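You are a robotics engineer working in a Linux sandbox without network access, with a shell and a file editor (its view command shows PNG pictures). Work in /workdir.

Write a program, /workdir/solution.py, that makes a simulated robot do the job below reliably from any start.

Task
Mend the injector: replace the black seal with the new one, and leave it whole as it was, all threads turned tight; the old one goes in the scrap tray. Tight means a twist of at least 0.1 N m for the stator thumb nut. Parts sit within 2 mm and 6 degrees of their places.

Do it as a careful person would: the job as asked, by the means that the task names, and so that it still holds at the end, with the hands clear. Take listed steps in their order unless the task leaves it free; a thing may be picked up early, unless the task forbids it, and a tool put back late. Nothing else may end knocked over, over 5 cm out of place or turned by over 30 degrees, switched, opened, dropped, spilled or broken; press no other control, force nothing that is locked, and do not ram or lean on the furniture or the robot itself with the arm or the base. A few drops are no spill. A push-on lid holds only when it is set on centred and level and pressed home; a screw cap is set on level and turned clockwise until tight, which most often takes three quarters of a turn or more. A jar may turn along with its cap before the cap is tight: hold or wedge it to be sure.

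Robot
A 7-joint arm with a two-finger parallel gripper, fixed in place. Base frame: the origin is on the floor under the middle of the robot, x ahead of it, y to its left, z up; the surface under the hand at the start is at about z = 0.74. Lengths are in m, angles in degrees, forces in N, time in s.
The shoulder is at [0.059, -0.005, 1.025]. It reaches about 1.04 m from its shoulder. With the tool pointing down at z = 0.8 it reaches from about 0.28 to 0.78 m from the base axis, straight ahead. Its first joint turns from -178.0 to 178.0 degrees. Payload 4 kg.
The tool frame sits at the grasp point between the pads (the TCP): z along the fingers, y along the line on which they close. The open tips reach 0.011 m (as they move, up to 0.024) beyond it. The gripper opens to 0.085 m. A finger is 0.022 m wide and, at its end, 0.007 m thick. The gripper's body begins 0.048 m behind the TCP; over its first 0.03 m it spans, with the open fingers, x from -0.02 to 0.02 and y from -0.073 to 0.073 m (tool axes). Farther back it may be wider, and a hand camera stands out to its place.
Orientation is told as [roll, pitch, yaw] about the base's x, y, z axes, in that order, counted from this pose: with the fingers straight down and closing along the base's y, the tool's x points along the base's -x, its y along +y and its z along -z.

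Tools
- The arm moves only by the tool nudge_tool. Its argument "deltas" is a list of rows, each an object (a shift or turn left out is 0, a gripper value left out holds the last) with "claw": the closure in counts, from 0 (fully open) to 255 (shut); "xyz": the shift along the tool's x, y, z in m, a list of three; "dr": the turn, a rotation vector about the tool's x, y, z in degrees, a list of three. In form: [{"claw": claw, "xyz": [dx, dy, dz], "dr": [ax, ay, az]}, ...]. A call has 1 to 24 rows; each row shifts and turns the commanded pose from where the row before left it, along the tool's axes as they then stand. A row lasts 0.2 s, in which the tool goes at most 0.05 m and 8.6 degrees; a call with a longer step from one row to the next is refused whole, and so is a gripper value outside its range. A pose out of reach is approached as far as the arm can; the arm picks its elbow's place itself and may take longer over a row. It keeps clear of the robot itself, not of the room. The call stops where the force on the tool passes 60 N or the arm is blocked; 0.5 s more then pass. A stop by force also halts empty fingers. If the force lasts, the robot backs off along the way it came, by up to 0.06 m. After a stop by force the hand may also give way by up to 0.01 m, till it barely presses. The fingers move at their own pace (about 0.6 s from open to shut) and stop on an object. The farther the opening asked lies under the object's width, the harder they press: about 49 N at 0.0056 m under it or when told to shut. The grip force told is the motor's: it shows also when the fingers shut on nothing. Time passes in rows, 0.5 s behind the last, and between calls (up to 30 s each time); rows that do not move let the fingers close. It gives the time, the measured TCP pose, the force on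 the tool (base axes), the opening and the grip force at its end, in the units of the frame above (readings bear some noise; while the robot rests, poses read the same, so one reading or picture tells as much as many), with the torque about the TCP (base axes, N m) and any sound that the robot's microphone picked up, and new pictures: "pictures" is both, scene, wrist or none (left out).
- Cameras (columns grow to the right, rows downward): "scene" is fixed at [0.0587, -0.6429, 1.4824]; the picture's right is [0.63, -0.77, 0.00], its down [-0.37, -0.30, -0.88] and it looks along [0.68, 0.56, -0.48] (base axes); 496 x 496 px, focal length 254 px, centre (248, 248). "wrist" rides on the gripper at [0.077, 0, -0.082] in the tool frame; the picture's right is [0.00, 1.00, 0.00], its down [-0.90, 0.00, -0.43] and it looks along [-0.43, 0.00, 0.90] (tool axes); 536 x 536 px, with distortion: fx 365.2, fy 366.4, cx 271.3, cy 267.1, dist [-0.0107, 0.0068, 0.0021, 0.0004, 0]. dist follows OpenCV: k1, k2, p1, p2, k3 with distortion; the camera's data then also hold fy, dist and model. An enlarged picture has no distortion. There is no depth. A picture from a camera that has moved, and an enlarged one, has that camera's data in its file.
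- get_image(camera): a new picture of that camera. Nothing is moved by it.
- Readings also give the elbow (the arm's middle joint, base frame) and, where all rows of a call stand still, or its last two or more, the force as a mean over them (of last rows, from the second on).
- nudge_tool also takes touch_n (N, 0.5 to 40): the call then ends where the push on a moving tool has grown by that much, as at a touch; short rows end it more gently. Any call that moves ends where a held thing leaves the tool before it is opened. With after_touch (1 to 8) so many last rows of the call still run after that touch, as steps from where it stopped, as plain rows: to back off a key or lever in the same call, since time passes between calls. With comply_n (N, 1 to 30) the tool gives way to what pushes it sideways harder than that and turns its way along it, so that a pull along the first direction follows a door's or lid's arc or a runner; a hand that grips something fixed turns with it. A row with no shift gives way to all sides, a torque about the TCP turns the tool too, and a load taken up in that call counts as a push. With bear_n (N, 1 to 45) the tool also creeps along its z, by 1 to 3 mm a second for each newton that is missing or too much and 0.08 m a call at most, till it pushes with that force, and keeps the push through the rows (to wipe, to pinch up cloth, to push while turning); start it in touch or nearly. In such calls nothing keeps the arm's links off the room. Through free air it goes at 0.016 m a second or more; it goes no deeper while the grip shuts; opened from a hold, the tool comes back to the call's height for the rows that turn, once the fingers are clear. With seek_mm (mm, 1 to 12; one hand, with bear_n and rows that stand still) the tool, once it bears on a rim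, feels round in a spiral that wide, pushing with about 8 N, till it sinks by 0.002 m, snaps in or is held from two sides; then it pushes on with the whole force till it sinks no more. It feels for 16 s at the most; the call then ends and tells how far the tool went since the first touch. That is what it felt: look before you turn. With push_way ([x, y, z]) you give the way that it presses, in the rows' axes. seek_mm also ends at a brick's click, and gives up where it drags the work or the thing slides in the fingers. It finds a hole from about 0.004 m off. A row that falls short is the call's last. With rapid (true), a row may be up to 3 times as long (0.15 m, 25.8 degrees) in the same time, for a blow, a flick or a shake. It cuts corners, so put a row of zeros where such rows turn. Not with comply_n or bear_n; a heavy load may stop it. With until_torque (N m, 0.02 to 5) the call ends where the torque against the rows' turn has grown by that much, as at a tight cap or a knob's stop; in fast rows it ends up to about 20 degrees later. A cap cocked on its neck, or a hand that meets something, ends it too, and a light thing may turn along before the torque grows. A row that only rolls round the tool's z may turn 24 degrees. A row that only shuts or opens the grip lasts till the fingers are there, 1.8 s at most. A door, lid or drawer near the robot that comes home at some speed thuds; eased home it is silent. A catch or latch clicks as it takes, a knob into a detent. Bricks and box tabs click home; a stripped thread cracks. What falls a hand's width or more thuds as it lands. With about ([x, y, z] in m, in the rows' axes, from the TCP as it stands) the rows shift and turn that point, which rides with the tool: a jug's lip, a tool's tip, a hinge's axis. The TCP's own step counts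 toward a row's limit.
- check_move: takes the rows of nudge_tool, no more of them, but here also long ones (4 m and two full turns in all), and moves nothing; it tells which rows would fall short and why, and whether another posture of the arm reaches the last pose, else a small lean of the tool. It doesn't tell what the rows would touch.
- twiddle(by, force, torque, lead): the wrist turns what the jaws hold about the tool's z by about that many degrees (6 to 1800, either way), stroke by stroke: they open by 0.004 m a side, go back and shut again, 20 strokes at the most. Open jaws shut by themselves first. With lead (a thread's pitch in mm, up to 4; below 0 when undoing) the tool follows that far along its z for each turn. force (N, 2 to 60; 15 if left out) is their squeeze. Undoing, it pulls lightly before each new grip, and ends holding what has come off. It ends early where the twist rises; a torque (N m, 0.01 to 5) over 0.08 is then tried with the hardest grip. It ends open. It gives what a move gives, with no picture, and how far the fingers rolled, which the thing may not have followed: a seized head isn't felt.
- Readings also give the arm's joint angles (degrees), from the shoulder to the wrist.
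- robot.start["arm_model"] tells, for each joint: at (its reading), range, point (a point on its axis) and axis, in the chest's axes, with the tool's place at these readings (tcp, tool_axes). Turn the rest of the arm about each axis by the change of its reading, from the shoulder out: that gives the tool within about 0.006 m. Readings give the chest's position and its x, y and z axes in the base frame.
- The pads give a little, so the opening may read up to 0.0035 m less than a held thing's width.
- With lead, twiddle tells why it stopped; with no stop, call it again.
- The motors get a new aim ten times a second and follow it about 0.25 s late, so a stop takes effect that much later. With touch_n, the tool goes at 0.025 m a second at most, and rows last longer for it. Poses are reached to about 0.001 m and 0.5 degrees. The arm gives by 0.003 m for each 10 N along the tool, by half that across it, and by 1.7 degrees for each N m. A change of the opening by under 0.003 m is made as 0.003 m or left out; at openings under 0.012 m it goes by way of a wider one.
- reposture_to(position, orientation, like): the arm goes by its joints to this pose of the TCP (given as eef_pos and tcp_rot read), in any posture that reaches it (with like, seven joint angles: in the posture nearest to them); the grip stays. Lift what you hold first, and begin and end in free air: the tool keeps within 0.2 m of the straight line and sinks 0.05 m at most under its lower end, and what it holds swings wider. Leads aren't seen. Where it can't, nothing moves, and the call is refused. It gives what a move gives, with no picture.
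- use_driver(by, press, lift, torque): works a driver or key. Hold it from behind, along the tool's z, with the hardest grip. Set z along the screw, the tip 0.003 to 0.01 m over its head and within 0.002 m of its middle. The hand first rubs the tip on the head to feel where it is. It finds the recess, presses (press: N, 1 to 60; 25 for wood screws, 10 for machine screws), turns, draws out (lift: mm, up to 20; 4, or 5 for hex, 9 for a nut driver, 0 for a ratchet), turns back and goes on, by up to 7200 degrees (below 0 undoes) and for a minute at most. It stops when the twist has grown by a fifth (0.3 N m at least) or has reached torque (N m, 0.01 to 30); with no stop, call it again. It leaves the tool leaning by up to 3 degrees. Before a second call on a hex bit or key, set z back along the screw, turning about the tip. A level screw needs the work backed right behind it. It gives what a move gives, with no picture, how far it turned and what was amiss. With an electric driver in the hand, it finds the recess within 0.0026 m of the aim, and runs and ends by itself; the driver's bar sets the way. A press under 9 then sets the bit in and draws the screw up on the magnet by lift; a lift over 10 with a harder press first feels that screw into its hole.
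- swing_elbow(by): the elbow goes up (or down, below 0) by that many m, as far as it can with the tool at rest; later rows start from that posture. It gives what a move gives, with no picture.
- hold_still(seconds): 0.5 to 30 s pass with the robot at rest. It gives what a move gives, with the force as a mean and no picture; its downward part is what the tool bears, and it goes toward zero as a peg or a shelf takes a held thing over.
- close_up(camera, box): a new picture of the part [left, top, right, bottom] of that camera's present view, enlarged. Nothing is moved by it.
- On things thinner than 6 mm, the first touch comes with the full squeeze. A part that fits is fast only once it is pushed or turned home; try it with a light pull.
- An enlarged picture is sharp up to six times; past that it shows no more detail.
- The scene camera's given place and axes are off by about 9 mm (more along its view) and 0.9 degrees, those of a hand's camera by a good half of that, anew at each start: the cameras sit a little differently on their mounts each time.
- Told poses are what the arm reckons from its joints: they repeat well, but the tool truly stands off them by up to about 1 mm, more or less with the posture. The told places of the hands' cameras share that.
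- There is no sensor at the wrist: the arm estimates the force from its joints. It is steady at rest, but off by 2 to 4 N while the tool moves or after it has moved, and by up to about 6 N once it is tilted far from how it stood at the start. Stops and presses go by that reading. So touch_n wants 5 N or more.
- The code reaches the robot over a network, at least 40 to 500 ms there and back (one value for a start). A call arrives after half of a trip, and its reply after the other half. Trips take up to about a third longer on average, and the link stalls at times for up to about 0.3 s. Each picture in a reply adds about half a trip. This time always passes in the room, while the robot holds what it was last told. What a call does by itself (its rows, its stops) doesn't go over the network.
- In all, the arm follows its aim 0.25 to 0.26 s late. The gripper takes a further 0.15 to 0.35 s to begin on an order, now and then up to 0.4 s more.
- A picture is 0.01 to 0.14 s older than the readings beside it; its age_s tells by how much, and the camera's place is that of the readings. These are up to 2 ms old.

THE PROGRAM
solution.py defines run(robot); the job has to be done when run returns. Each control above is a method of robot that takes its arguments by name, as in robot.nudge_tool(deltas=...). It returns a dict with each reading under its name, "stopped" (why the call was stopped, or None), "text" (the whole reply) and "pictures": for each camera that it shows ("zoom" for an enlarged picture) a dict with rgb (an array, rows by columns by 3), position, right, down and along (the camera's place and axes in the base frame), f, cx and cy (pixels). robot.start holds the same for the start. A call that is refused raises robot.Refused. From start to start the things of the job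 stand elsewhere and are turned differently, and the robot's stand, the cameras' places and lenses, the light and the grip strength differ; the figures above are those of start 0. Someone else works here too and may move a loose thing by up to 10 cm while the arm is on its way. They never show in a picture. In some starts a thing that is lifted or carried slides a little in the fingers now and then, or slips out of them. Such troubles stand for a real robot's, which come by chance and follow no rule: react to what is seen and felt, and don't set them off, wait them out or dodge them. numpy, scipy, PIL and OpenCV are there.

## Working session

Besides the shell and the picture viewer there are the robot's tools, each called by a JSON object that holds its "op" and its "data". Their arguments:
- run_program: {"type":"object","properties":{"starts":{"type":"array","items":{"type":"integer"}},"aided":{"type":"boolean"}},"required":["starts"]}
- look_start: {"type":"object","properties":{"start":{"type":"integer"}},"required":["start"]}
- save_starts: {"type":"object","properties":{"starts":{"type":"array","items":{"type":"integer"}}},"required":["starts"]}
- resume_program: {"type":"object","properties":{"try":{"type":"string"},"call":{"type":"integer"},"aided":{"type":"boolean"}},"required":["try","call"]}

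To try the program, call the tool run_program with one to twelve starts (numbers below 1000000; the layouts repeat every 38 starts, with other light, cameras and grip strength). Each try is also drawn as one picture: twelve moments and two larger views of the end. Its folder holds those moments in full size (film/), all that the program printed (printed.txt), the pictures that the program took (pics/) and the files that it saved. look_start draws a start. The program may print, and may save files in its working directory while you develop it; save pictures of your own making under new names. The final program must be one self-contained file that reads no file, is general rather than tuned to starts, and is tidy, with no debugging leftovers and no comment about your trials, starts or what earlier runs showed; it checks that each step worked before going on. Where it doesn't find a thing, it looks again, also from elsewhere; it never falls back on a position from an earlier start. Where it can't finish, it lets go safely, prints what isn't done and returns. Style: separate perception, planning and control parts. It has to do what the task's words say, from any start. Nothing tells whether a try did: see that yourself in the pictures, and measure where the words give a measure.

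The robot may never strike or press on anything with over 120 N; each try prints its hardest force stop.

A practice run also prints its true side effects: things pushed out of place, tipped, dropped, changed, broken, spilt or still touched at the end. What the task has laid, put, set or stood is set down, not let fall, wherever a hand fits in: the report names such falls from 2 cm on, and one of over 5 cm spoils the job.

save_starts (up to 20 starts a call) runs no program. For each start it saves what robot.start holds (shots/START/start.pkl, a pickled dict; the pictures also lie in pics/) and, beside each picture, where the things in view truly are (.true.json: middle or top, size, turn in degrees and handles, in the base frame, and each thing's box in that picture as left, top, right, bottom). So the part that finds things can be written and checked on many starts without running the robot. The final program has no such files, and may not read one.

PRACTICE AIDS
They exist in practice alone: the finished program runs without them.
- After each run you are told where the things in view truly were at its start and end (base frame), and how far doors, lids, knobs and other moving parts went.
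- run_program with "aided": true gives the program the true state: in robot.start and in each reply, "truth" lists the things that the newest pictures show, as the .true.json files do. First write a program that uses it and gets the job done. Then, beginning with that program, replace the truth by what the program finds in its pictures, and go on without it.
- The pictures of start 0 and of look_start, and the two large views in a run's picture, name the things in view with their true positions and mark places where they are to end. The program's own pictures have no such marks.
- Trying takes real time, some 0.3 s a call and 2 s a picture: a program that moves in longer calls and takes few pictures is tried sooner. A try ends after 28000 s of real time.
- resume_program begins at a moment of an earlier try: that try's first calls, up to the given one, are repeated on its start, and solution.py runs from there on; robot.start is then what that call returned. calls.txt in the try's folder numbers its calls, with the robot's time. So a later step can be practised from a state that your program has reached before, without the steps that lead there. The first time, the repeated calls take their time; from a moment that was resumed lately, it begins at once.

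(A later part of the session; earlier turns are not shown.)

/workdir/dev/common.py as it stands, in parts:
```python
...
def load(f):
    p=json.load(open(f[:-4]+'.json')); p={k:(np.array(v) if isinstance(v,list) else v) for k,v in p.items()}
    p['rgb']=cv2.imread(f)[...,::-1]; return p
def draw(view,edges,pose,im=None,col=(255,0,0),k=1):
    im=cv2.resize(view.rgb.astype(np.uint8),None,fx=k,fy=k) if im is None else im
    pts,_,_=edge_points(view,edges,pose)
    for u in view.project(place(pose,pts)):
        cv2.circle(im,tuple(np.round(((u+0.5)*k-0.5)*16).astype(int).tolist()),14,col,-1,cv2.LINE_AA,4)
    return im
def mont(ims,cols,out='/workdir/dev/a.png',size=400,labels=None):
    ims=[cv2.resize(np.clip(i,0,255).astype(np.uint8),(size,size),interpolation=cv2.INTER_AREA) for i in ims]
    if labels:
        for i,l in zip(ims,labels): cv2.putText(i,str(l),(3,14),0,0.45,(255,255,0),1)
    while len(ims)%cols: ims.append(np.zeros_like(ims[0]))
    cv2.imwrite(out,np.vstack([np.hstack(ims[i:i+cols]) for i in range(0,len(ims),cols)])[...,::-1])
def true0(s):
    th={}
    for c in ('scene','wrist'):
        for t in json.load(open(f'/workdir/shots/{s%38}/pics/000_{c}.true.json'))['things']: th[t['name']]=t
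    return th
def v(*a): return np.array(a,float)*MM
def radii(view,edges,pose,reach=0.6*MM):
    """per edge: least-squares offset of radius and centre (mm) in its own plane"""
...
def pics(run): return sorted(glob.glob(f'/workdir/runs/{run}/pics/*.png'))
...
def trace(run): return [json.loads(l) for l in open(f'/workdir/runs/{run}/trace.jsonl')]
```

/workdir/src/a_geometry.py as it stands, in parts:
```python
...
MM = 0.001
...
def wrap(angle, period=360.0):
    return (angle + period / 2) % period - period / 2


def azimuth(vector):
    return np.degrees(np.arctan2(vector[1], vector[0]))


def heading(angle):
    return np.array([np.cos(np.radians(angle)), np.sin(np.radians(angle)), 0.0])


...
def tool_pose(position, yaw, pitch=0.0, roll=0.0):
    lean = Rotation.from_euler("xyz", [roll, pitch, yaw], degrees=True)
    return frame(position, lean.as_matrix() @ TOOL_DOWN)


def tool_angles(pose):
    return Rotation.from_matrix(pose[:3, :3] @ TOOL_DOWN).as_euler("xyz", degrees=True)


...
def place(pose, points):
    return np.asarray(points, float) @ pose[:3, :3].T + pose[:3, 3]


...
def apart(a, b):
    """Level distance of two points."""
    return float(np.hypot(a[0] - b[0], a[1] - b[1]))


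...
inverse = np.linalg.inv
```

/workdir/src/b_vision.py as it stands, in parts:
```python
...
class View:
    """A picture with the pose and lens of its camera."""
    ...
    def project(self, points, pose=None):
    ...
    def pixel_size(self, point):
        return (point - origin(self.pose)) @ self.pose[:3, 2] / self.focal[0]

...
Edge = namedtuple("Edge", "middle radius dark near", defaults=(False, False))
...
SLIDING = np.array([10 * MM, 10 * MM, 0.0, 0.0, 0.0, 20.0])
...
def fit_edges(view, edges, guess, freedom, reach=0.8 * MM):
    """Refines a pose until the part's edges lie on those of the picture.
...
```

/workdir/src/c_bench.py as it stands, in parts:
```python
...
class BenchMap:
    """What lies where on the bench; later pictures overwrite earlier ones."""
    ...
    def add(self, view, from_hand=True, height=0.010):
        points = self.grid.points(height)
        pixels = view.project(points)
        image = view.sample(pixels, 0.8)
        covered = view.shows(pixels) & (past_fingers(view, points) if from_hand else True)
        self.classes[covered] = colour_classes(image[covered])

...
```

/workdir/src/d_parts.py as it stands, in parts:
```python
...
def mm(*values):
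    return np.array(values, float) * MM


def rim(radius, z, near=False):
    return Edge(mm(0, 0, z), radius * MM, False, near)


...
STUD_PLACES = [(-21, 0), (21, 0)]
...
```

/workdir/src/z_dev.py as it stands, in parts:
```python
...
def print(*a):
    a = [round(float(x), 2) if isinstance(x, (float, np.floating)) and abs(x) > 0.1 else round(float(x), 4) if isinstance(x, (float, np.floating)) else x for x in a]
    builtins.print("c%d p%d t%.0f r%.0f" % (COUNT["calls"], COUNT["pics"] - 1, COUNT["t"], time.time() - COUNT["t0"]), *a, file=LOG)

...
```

```bash
cd /workdir; grep "VARIANT\|Error\|touched" runs/011_start5/log.txt | cut -c1-200; grep "in hand" runs/011_start5/log.txt | cut -d' ' -f9- | awk 'NR%2==0'; grep -v "^elbow\|^chest\|r[0-9]* $" runs/012_start5/log.txt | sed 's/\[(\[0.597[^)]*)\]//; s/(\[0.554[^)]*)//' | cut -c1-170
```

```text
c15 p4 t387 r662 VARIANT 0 0.5 14 0.0254 [([0.368, 0.605, 0.76], -7.0, 3)] [([0.368, 0.605, 0.764], -7.0, 3)]
c30 p7 t405 r685 VARIANT 0 -2.5 14 0.025 [([0.368, 0.605, 0.76], -7.0, 0)] [([0.368, 0.605, 0.764], -7.0, 0)]
c50 p10 t427 r711 VARIANT 0 3 14 0.0254 [([0.368, 0.604, 0.761], -7.0, 6)] [([0.368, 0.604, 0.765], -7.0, 6)]
c69 p13 t450 r739 VARIANT 90 0.5 14 0.0254 [([0.368, 0.604, 0.76], -7.0, 3)] [([0.369, 0.605, 0.764], -7.0, 3)]
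c88 p16 t473 r766 VARIANT 90 -2.5 14 0.0254 [([0.368, 0.604, 0.76], -8.0, 3)] [([0.367, 0.604, 0.764], -8.0, 3)]
c108 p19 t497 r794 VARIANT 30 0.5 14 0.025 [([0.367, 0.604, 0.76], -8.0, 0)] [([0.367, 0.604, 0.763], -8.0, 0)]
c123 p22 t514 r816 VARIANT 30 -2.5 14 0.025 [([0.367, 0.604, 0.76], -8.0, 2)] [([0.367, 0.604, 0.764], -8.0, 2)]
c140 p25 t534 r839 VARIANT 0 0.5 5 0.0254 [([0.367, 0.604, 0.76], -8.0, 3)] [([0.367, 0.605, 0.764], -8.0, 3)]
c159 p28 t556 r865 VARIANT 0 -2.5 5 0.025 [([0.368, 0.606, 0.76], -8.0, 0)] [([0.367, 0.605, 0.764], -8.0, 0)]
c176 p31 t576 r890 VARIANT 30 -2.5 5 0.025 [([0.368, 0.606, 0.76], -8.0, 2)] [([0.368, 0.606, 0.764], -9.0, 2)]
c193 p34 t597 r917 VARIANT 0 -4.5 14 0.025 [([0.368, 0.606, 0.76], -9.0, 0)] [([0.368, 0.606, 0.763], -9.0, 0)]
c210 p37 t619 r948 VARIANT 90 -2.5 5 0.0254 [([0.368, 0.607, 0.76], -9.0, 2)] [([0.368, 0.607, 0.764], -9.0, 2)]
[-0.29 -0.46  1.14] -0.17 3.15 0.0254
[-0.07  0.11  0.4 ] 0.0247 0.14 0.025
[-0.61 -0.43  2.57] -0.15 5.52 0.0254
[0.21 0.04 1.1 ] 0.0547 3.24 0.0254
[0.12 0.12 0.87] -0.16 2.84 0.0254
[-0.24  0.06  0.52] -0.47 0.13 0.025
[-0.04  0.14  0.68] -0.5 2.29 0.025
[-0.37 -0.04  1.53] 0.13 2.68 0.0254
[-0.14 -0.51  1.32] -0.2 0.15 0.025
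[ 0.16 -0.25  1.01] -0.33 2.34 0.025
[-0.1   0.04  0.04] -0.1 0.23 0.025
[0.13 0.04 1.02] -0.2 1.68 0.0254
c1 p2 t0 r365 before [([0.582, 0.358, 0.847], -142.0, 0), ]  873.3 3.8 [0.22, 0.05, 0.01] 0.025
c2 p2 t649 r467 ], [0.0, 1.0, 0.0], [0.0, 0.0, 1.0]]
fingers rolled: 617.0
strokes: 5
stopped: the twist at the wrist rose to the torque asked for
c3 p3 t649 r469 twiddle .12 [([0.582, 0.358, 0.846], -44.0, 0), ]  872.1 159.4 [-0.05, 0.12, 0.03] 0.0257
c4 p3 t661 r491 .0], [0.0, 1.0, 0.0], [0.0, 0.0, 1.0]]
fingers rolled: 2.0
strokes: 2
stopped: the twist at the wrist rose to the torque asked for
c5 p4 t661 r492 twiddle 0.20 [([0.582, 0.358, 0.846], -61.0, 0), ]  872.0 141.6 [-0.09, -0.07, -0.15] 0.025
c6 p4 t674 r514 .0], [0.0, 1.0, 0.0], [0.0, 0.0, 1.0]]
fingers rolled: 1.0
strokes: 2
stopped: the twist at the wrist rose to the torque asked for
c7 p5 t674 r516 twiddle 0.30 [([0.582, 0.358, 0.846], -76.0, 0), ]  872.1 125.6 [-0.19, -0.01, 0.09] 0.025
c10 p6 t677 r526 undone [([0.582, 0.358, 0.846], -18.0, 0), ]  872.2 -174.3 [-0.18, 0.21, 0.0] 0.016
c12 p7 t679 r532 step [([0.582, 0.358, 0.846], -22.0, 0), ]  872.2 -178.0 [-0.08, 0.17, 0.03] 0.016
c14 p8 t681 r538 step [([0.582, 0.358, 0.846], -26.0, 0), ]  872.1 177.8 [-0.07, 0.1, 0.02] 0.0156
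c16 p9 t682 r545 step [([0.582, 0.358, 0.846], -30.0, 0), ]  872.1 173.8 [-0.16, 0.11, 0.17] 0.0156
c18 p10 t684 r551 step [([0.582, 0.358, 0.846], -34.0, 0), ]  872.1 169.9 [-0.16, -0.13, 0.03] 0.0156
c20 p11 t686 r558 step [([0.582, 0.358, 0.846], -38.0, 0), ]  872.1 165.8 [0.09, 0.24, -0.06] 0.0156
c22 p12 t688 r565 step [([0.582, 0.358, 0.846], -41.0, 0), ]  872.1 162.0 [0.03, 0.05, 0.01] 0.0156
c24 p13 t690 r571 step [([0.582, 0.358, 0.846], -45.0, 0), ]  872.1 157.8 [0.08, 0.18, 0.03] 0.0156
c26 p14 t691 r577 step [([0.582, 0.358, 0.846], -49.0, 0), ]  872.1 153.8 [-0.09, 0.01, 0.07] 0.0156
c28 p15 t693 r583 step [([0.582, 0.358, 0.846], -53.0, 0), ]  872.0 149.8 [-0.03, -0.19, 0.09] 0.0156
c30 p16 t695 r588 step [([0.582, 0.358, 0.846], -56.0, 0), ]  872.0 146.0 [-0.11, 0.07, 0.07] 0.0156
c32 p17 t696 r594 step [([0.582, 0.358, 0.846], -60.0, 0), ]  872.0 142.2 [-0.14, 0.09, 0.09] 0.0156
c34 p18 t698 r600 step [([0.582, 0.358, 0.846], -63.0, 0), ]  872.0 138.1 [-0.05, -0.01, -0.06] 0.0156
c36 p19 t700 r606 step [([0.582, 0.358, 0.846], -67.0, 0), ]  872.0 133.9 [0.04, 0.17, -0.07] 0.016
c38 p20 t702 r613 step [([0.582, 0.358, 0.846], -70.0, 0), ]  872.0 130.1 [0.0, 0.14, 0.17] 0.016
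c40 p21 t704 r619 step [([0.582, 0.358, 0.846], -74.0, 0), ]  872.0 126.1 [-0.12, 0.31, 0.09] 0.016
c42 p22 t705 r625 step [([0.582, 0.358, 0.846], -77.0, 0), ]  872.0 122.3 [-0.11, -0.05, 0.23] 0.016
c44 p23 t707 r631 step [([0.582, 0.358, 0.846], -80.0, 0)]  872.0 118.3 [-0.04, 0.17, 0.5] 0.016
c46 p24 t709 r638 step [([0.582, 0.358, 0.846], -83.0, 0)]  872.0 114.3 [0.03, 0.11, 0.17] 0.016
c48 p25 t710 r643 step [([0.582, 0.358, 0.846], -84.0, 0)]  872.0 110.3 [-0.04, -0.18, 0.15] 0.0164
c50 p26 t712 r649 step [([0.582, 0.358, 0.846], -84.0, 0)]  872.0 106.1 [0.05, -0.09, 0.21] 0.0168
c52 p27 t714 r655 step [([0.582, 0.358, 0.846], -85.0, 0)]  872.0 102.2 [-0.1, 0.02, 0.24] 0.0168
c54 p28 t716 r660 step [([0.582, 0.358, 0.846], -85.0, 0)]  872.0 98.1 [0.03, -0.17, 0.0] 0.0168
c56 p29 t717 r665 step [([0.582, 0.358, 0.846], -85.0, 0)]  872.0 93.9 [-0.23, 0.25, 0.19] 0.0168
c58 p30 t719 r671 step [([0.582, 0.358, 0.846], -85.0, 0)]  872.0 90.1 [0.02, 0.01, 0.2] 0.0168
c60 p31 t721 r676 step [([0.582, 0.358, 0.846], -85.0, 0)]  871.9 85.7 [-0.15, 0.11, 0.06] 0.0168
c62 p32 t723 r682 step [([0.582, 0.358, 0.846], -85.0, 0)]  871.9 81.7 [-0.03, 0.07, -0.1] 0.0164
c64 p33 t724 r687 step [([0.582, 0.358, 0.846], -85.0, 0)]  871.9 77.8 [-0.24, -0.02, 0.04] 0.016
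c66 p34 t726 r692 step [([0.582, 0.358, 0.846], -85.0, 0)]  871.9 73.8 [-0.05, 0.2, 0.07] 0.0156
c68 p35 t728 r698 step [([0.582, 0.358, 0.846], -85.0, 0)]  871.9 70.2 [-0.2, 0.11, 0.26] 0.016
c70 p36 t730 r704 step [([0.582, 0.358, 0.846], -86.0, 0)]  871.9 66.3 [0.12, 0.18, 0.35] 0.016
```

```bash
cd /workdir && cat > dev/inhand.py <<'E'
exec(open('/workdir/dev/common.py').read())
# true pose of the held thing in the tool frame at each picture
for run in sys.argv[1:]:
    print('##',run); out=[]; lastname=None
    for r in trace(run):
        if 'eef_pos' in r:
            tool=tool_pose(r['eef_pos'],r['tcp_rot'][2],r['tcp_rot'][1],r['tcp_rot'][0]); force=r['grasp_force']
            if force<5: lastname=None
        for t in r.get('truth',[]):
            if 'centre' not in t or force<5 or 'stand' in t['name']: continue
            l=place(inverse(tool),t['centre'])/MM
            if np.hypot(*l[:2])<9 and 0<l[2]<24:
                out.append(('\n'+t['name'][-9:] if t['name']!=lastname else '')+' p%d(%.1f %.1f %.1f y%.0f t%d)'%(r['pic'],*l,wrap(t['yaw']-tool_angles(tool)[2],180),t['tilt'])); lastname=t['name']
    print(''.join(out))
E
python3 dev/inhand.py 010_start0 010_start1 010_start10 010_start5 010_start37
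```

```text
## 010_start0

thumb nut p11(0.8 -0.6 23.9 y22 t1)
ator head p18(0.8 0.4 15.1 y-90 t0) p19(1.1 0.4 15.2 y-90 t0)
ator ring p23(1.7 0.7 14.9 y-89 t0) p24(0.9 0.6 15.8 y-90 t0)
lack seal p28(1.0 -1.1 19.6 y0 t0) p29(1.4 -0.5 19.5 y0 t0)
ator ring p43(1.7 0.1 15.6 y-90 t0) p44(0.9 0.1 15.2 y-89 t0) p45(0.9 0.1 15.2 y90 t0) p46(1.0 0.2 15.8 y-89 t0) p47(2.0 0.3 15.2 y-89 t0)
ator head p51(1.6 0.7 16.5 y-90 t0) p52(1.4 0.7 15.8 y-90 t0) p53(1.4 0.7 15.8 y-90 t0) p54(1.6 0.9 15.5 y-90 t0) p55(1.3 0.7 15.6 y-90 t0)
thumb nut p57(1.2 -0.5 23.8 y22 t0) p59(-0.3 0.5 23.0 y22 t0) p60(-0.9 1.6 23.8 y22 t0)
## 010_start1

thumb nut p11(1.2 0.4 23.7 y-68 t0)
thumb nut p14(-0.3 0.8 23.5 y-69 t0)
ator head p18(-0.0 0.5 14.8 y90 t0) p19(-0.5 0.7 15.0 y-89 t0)
ator ring p23(0.9 0.3 14.7 y-90 t0) p24(0.1 0.2 14.3 y-89 t0)
lack seal p28(0.3 -0.5 18.9 y-1 t0) p29(-0.4 -0.3 18.7 y-0 t0)
new seal p35(-0.9 -0.6 18.4 y-0 t5) p36(-0.7 -0.1 18.0 y-0 t5) p37(-0.7 -0.1 17.0 y-0 t5) p38(-0.3 -0.3 17.5 y0 t0) p39(-0.7 -0.1 17.5 y0 t0)
ator ring p43(0.7 -0.1 14.9 y-89 t0) p44(-0.3 -0.6 15.1 y-89 t0) p45(0.3 -1.3 14.1 y-89 t0) p46(0.9 0.1 15.8 y-89 t0)
new seal p47(-0.2 0.6 14.3 y90 t0)
ator ring p47(0.4 -0.1 15.3 y-89 t0)
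ator head p51(-0.1 0.3 15.9 y90 t0) p52(-0.4 0.8 15.8 y90 t1) p53(0.3 0.0 15.8 y90 t1) p54(-0.6 0.2 15.4 y89 t0) p55(-0.4 -0.3 14.7 y89 t0)
## 010_start10

thumb nut p14(-0.3 0.0 23.7 y71 t0)
ator head p18(-0.0 -0.5 16.4 y-90 t0) p19(-0.4 0.3 16.3 y-90 t0)
ator ring p23(0.7 -0.7 15.2 y89 t0) p24(0.2 -0.1 15.4 y89 t0)
lack seal p28(-0.5 -0.0 19.6 y-0 t0) p29(1.1 -0.9 18.8 y0 t0)
new seal p35(0.2 -0.2 17.7 y-1 t92) p36(0.6 -0.5 17.0 y1 t88) p37(0.6 -0.5 17.0 y1 t88) p38(0.3 -0.2 14.3 y-0 t91) p39(0.4 0.1 13.7 y0 t90)
ator ring p43(0.2 -0.2 15.1 y89 t0) p44(-0.4 -0.3 15.2 y90 t0) p45(0.4 -0.8 15.2 y90 t0) p46(-0.2 0.2 14.7 y89 t0)
new seal p47(-0.1 -0.5 16.1 y70 t90)
ator ring p47(-0.0 -0.5 15.1 y90 t0)
ator head p51(-0.2 -0.4 15.1 y-89 t0) p52(-0.1 -0.4 15.6 y-90 t0) p53(-0.1 -0.4 15.6 y-90 t0) p54(0.9 -0.4 15.8 y-89 t0) p55(0.6 0.3 15.1 y-89 t3)
thumb nut p60(-1.2 0.1 21.9 y67 t4) p61(-1.2 0.2 21.8 y67 t4)
## 010_start5

ator head p18(-1.0 -0.9 18.2 y-90 t0) p19(-1.4 -0.9 16.6 y90 t0)
ator ring p23(-0.6 -0.9 17.6 y90 t0) p24(-0.4 -0.6 16.5 y89 t0)
lack seal p28(-1.5 0.3 20.0 y1 t0) p29(-1.5 -1.3 20.0 y0 t1)
new seal p35(-1.7 0.1 21.1 y1 t5) p36(-0.8 1.3 21.0 y1 t5) p37(-0.8 1.3 21.0 y1 t5) p38(-1.7 0.9 20.6 y1 t1) p39(-1.3 0.7 20.2 y1 t0)
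ator ring p43(-1.0 -0.7 16.6 y90 t0) p44(-0.0 -1.4 16.7 y90 t0) p45(-0.7 -0.6 16.7 y90 t0) p46(-0.5 -1.2 17.3 y90 t0)
new seal p47(-0.6 -1.8 15.3 y-89 t0)
ator ring p47(-0.6 -1.7 16.3 y90 t0)
ator head p51(-0.4 -1.3 17.8 y90 t0) p52(-1.0 -0.1 18.7 y-90 t0) p53(-1.0 -0.1 17.7 y-90 t0) p54(-0.3 -1.0 18.4 y90 t1) p55(-0.9 -1.2 17.5 y89 t0)
## 010_start37

ator head p18(-1.1 -0.2 17.3 y89 t0) p19(-0.6 -0.1 16.8 y89 t0)
ator ring p23(-0.1 0.7 15.1 y89 t0) p24(-0.2 0.3 16.0 y90 t0)
lack seal p28(0.2 -0.1 19.6 y-1 t0) p29(-1.0 -0.3 20.1 y-0 t0)
new seal p35(-0.3 -0.5 20.5 y-1 t5) p36(-0.2 -0.5 20.1 y-0 t5) p37(0.2 0.4 20.1 y-0 t5) p38(0.3 -0.7 19.7 y-0 t0) p39(-0.0 -0.7 19.3 y-0 t0)
ator ring p43(-0.6 0.4 16.3 y90 t0) p44(-0.2 -0.5 15.8 y90 t0) p45(0.2 0.5 15.8 y90 t0) p46(-0.4 -0.4 15.6 y89 t0)
new seal p47(-0.5 -0.1 14.2 y90 t0)
ator ring p47(-0.6 -0.1 15.2 y89 t0)
ator head p51(-0.8 0.1 17.1 y-90 t0) p52(-0.4 -0.1 16.2 y-90 t0) p53(-0.4 -0.1 16.2 y-90 t0) p54(-0.2 -0.7 16.8 y90 t1) p55(-0.2 -0.3 16.1 y90 t0)
```

```bash
cd /workdir && cat > dev/t3.py <<'E'
exec(open('/workdir/dev/common.py').read())
def H(r,z,*pl): return [Edge(mm(x,y,z),r*MM) for x,y in pl]
def views(run,idx):
    calls,state,corr,offs,aim=pickle.load(open(f'/workdir/runs/{run}/state8.pkl','rb'))
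    return state['stand'],[View(load(pics(run)[i]),corr,np.median(offs[-15:],axis=0)) for i in idx]
ims=[]
E=[rim(27.5,0),rim(11.4,6),rim(12,5.4)]+H(1.35,41,*STUD_PLACES)+H(2.5,39,*STUD_PLACES)+H(0.7,11,(0,8),(0,-8))
for run in ('010_start5','010_start37','010_start0','010_start1'):
    stand,vs=views(run,(31,32))
    for vw in vs:
        f=fit_edges(vw,E[:1],stand,SLIDING*[1,1,1,1,1,0]); print(run,(inverse(stand)@f.pose)[:3,3]/MM)
        print(radii(vw,E,f.pose,0.5*MM).T[:3])
        for c,sz in ((v(21,0,38),14),(v(-21,0,38),14),(v(0,8,8),14)):
            im=draw(vw,E,f.pose,k=3); u=(vw.project(place(f.pose,c))+.5)*3; h=int(sz*MM/vw.pixel_size(place(f.pose,c))*1.5)
            im=cv2.copyMakeBorder(im,300,300,300,300,0); ims.append(im[int(u[1])+300-h:int(u[1])+300+h,int(u[0])+300-h:int(u[0])+300+h])
mont(ims,6,size=260)
for s in range(38):
    th=true0(s); st=th['valve stand']; c=np.array(st['centre']); sh=np.array([.06,0,0])
    d=[apart(c+k*0.021*heading(st['yaw']),sh) for k in (1,-1)]
    b=th.get('new seal') or th.get('seal board')
    print('%d:d%.3f/%.0f/%s'%(s,max(d),wrap(st['yaw']-azimuth(c-sh)),b and '%.0f'%wrap(b['yaw']-azimuth(np.array(b['centre'])-sh))),end='  ')
print()
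for run in ('010_start5','010_start37','010_start0','010_start1','010_start10'):
    J=np.array([r['joint angles'] for r in trace(run) if 'joint angles' in r]); print(J.min(0),J.max(0))
E
python3 dev/t3.py
```

```text
010_start5 [-0.006 -0.134  0.   ]
[[ 27.412  11.17   12.154   1.54    1.481   2.48    2.654   0.596   0.574]
 [ -0.107   0.107  -0.014 -20.901  21.031 -20.663  20.885  -0.017  -0.042]
 [ -0.002   0.016   0.02   -0.002   0.036   0.032   0.013   8.039  -7.93 ]]
010_start5 [ 0.419 -0.138  0.   ]
[[ 27.422  11.184  12.158   1.5     1.483   2.558   2.482   0.593   0.6  ]
 [ -0.002  -0.003   0.002 -20.967  20.965 -21.077  21.176  -0.011  -0.023]
 [ -0.087  -0.002  -0.058   0.084   0.009   0.121   0.106   7.927  -8.008]]
010_start37 [-0.726 -0.644  0.   ]
[[ 27.277  11.72   11.811   1.427   1.406   2.398   2.46    0.921   0.52 ]
 [  0.003   0.054  -0.07  -21.301  20.589 -21.087  21.055  -0.205  -0.209]
 [ -0.405  -0.012  -0.058  -0.436  -0.203  -0.058  -0.248   8.012  -8.448]]
010_start37 [-0.527 -0.444  0.   ]
[[ 27.425  11.609  11.685   1.361   1.402   2.575   2.405   0.971   0.997]
 [ -0.077  -0.132  -0.127 -21.474  20.496 -20.731  20.697  -0.097  -0.003]
 [ -0.016  -0.05   -0.013  -0.441  -0.085   0.019   0.053   7.832  -8.029]]
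010_start0 [-0.244  0.085  0.   ]
[[ 27.513  11.211  12.185   1.492   1.503   2.485   2.588   0.589   0.594]
 [ -0.001   0.194   0.059 -21.007  21.109 -20.771  21.045   0.012   0.014]
 [ -0.001   0.002  -0.013  -0.067   0.02   -0.035  -0.014   7.998  -8.018]]
010_start0 [-0.09   0.268  0.   ]
[[ 27.497  11.213  12.195   1.504   1.49    2.584   2.591   0.592   0.584]
 [ -0.002  -0.051  -0.033 -21.176  20.916 -21.249  20.99   -0.069  -0.03 ]
 [ -0.003   0.07    0.012   0.001   0.07    0.052   0.122   8.035  -7.993]]
010_start1 [-0.765 -0.83   0.   ]
[[ 27.417  11.228  12.195   1.503   1.495   2.616   2.609   0.596   0.596]
 [  0.108  -0.201  -0.056 -21.162  20.987 -21.056  20.899  -0.004  -0.056]
 [  0.033   0.017   0.029   0.221   0.128   0.096   0.098   8.067  -7.958]]
010_start1 [ 0.22  -0.232  0.   ]
[[ 27.479  11.197  12.181   1.487   1.705   2.498   2.625   0.607   0.595]
 [  0.001  -0.002   0.003 -21.009  21.091 -21.166  21.086   0.011   0.011]
 [ -0.004   0.064   0.034   0.036  -0.163   0.135   0.154   7.973  -7.987]]
0:d0.584/-41/None  1:d0.637/-124/-100  2:d0.605/-68/None  3:d0.559/-125/-112  4:d0.638/-126/-135  5:d0.642/-78/-70  6:d0.530/-91/-113  7:d0.663/-62/-102  8:d0.646/-42/-108  9:d0.642/-106/-84  10:d0.656/-64/-137  11:d0.659/-106/-145  12:d0.611/-80/-90  13:d0.510/-131/-81  14:d0.648/-113/-89  15:d0.646/-85/-125  16:d0.606/-87/-130  17:d0.666/-103/-90  18:d0.600/-126/-94  19:d0.670/-72/-80  20:d0.698/-75/-128  21:d0.688/-109/-135  22:d0.670/-76/-84  23:d0.604/-23/-125  24:d0.672/-43/-131  25:d0.719/-18/-96  26:d0.597/-147/-120  27:d0.480/-75/None  28:d0.621/-48/-99  29:d0.614/-109/None  30:d0.645/-114/-97  31:d0.560/-53/None  32:d0.473/-74/-137  33:d0.514/-9/-92  34:d0.669/-104/-99  35:d0.698/-139/-117  36:d0.722/-24/-97  37:d0.410/-100/-116  
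[  -7.2  -16.   -65.4   35.6  -54.8   28.  -155.3] [ 76.8  68.2  65.7 120.   56.2  88.9 129.4]
[  25.8  -28.9  -96.7   57.4  -19.4   18.9 -166.7] [ 97.7  70.2  31.9 133.8  69.3  90.4  93.9]
[ -47.4  -16.7  -74.6   61.5  -57.7   21.  -152.9] [ 24.4  66.1  75.1 120.4  62.5  85.3 121. ]
[ -15.6    2.6 -120.3   39.7  -55.6   35.8 -169.3] [101.6  70.6  66.7 113.8  65.9  91.  125.9]
[ -13.7  -15.9  -64.     1.1  -55.1   30.2 -154.3] [ 70.9  84.8  64.2 118.8  55.4 102.7 136.2]
```

View /workdir/dev/a.png

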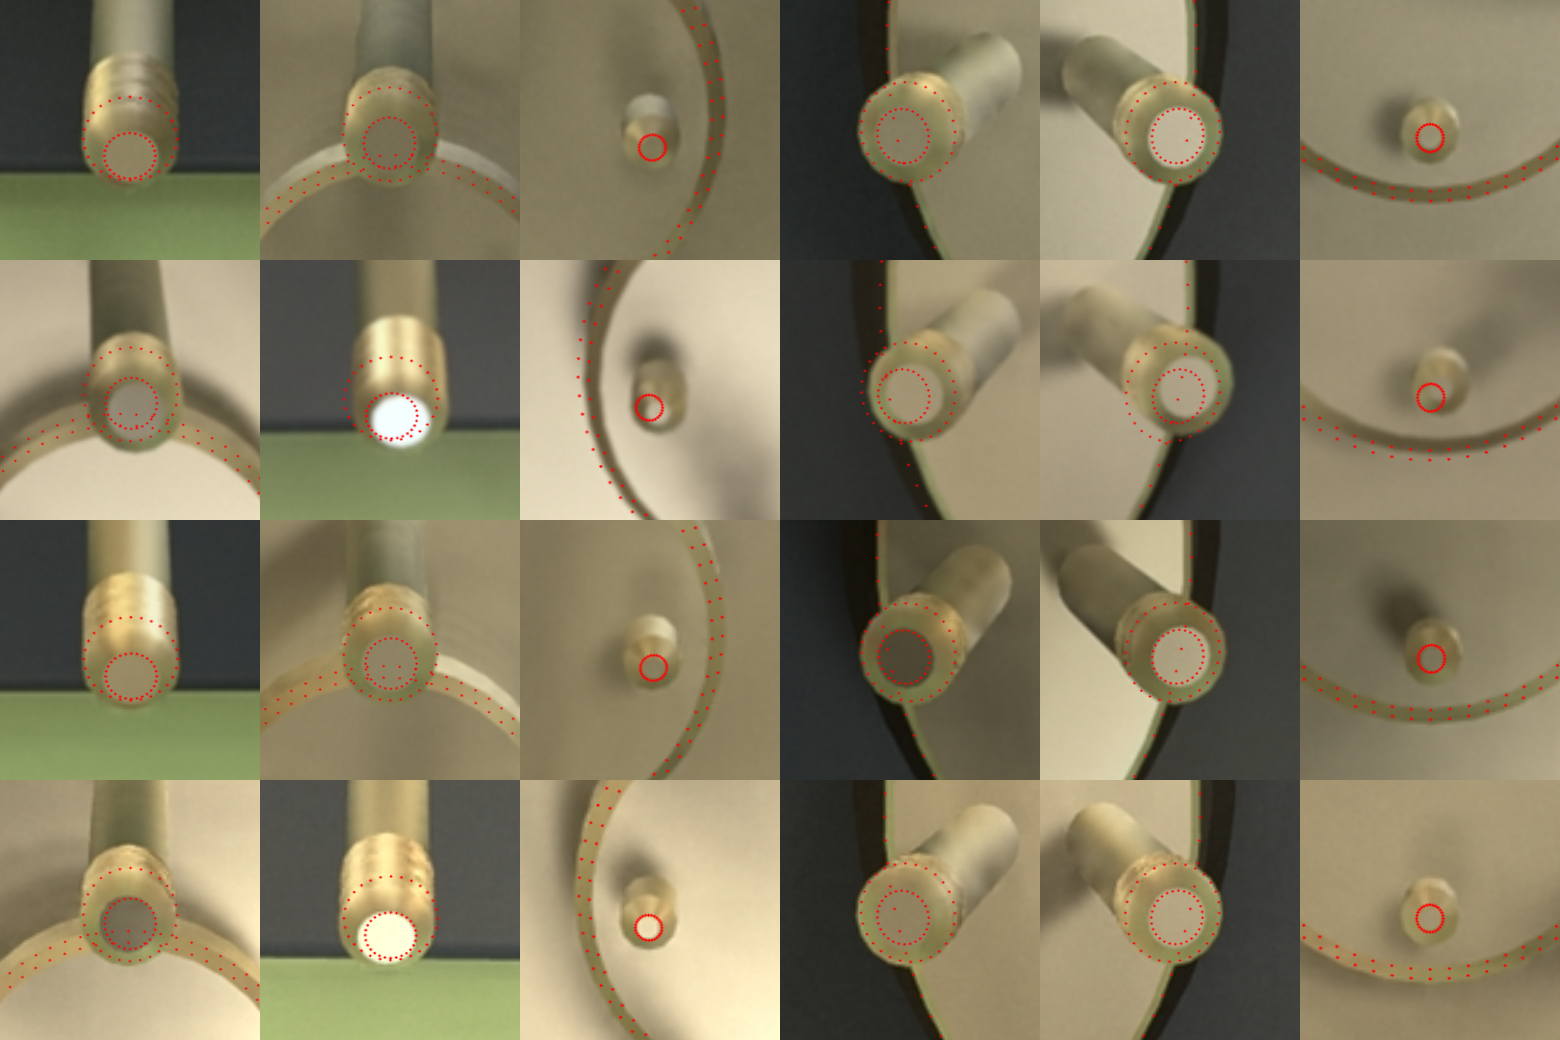

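```bash
cd /workdir && cat > dev/t4.py <<'E'
exec(open('/workdir/dev/common.py').read())
PAL=np.array([[0,0,80],[120,200,100],[30,30,30],[220,30,30],[255,255,255]],np.uint8)
ims=[]
for run in ('010_start0','010_start5'):
    b=BenchMap()
    for i in (2,3,4):
        vw=View(load(pics(run)[i])); b.add(vw); ims.append(vw.rgb)
    ims.append(PAL[b.classes][::-1][60:320,150:410])
mont(ims,4)
print(true0(4)['seal board'],true0(4)['scrap tray'])
E
python3 dev/t4.py
```

```text
{'name': 'seal board', 'centre': [-0.134, 0.532, 0.747], 'size': [0.09, 0.09, 0.015], 'yaw': -25.0, 'tilt': 0, 'foot_top_z': [0.74, 0.755], 'box': [295, -5, 433, 77]} {'name': 'scrap tray', 'centre': [0.004, 0.503, 0.754], 'size': [0.11, 0.09, 0.028], 'yaw': -3.0, 'tilt': 0, 'foot_top_z': [0.74, 0.768], 'box': [273, 104, 385, 234]}
```

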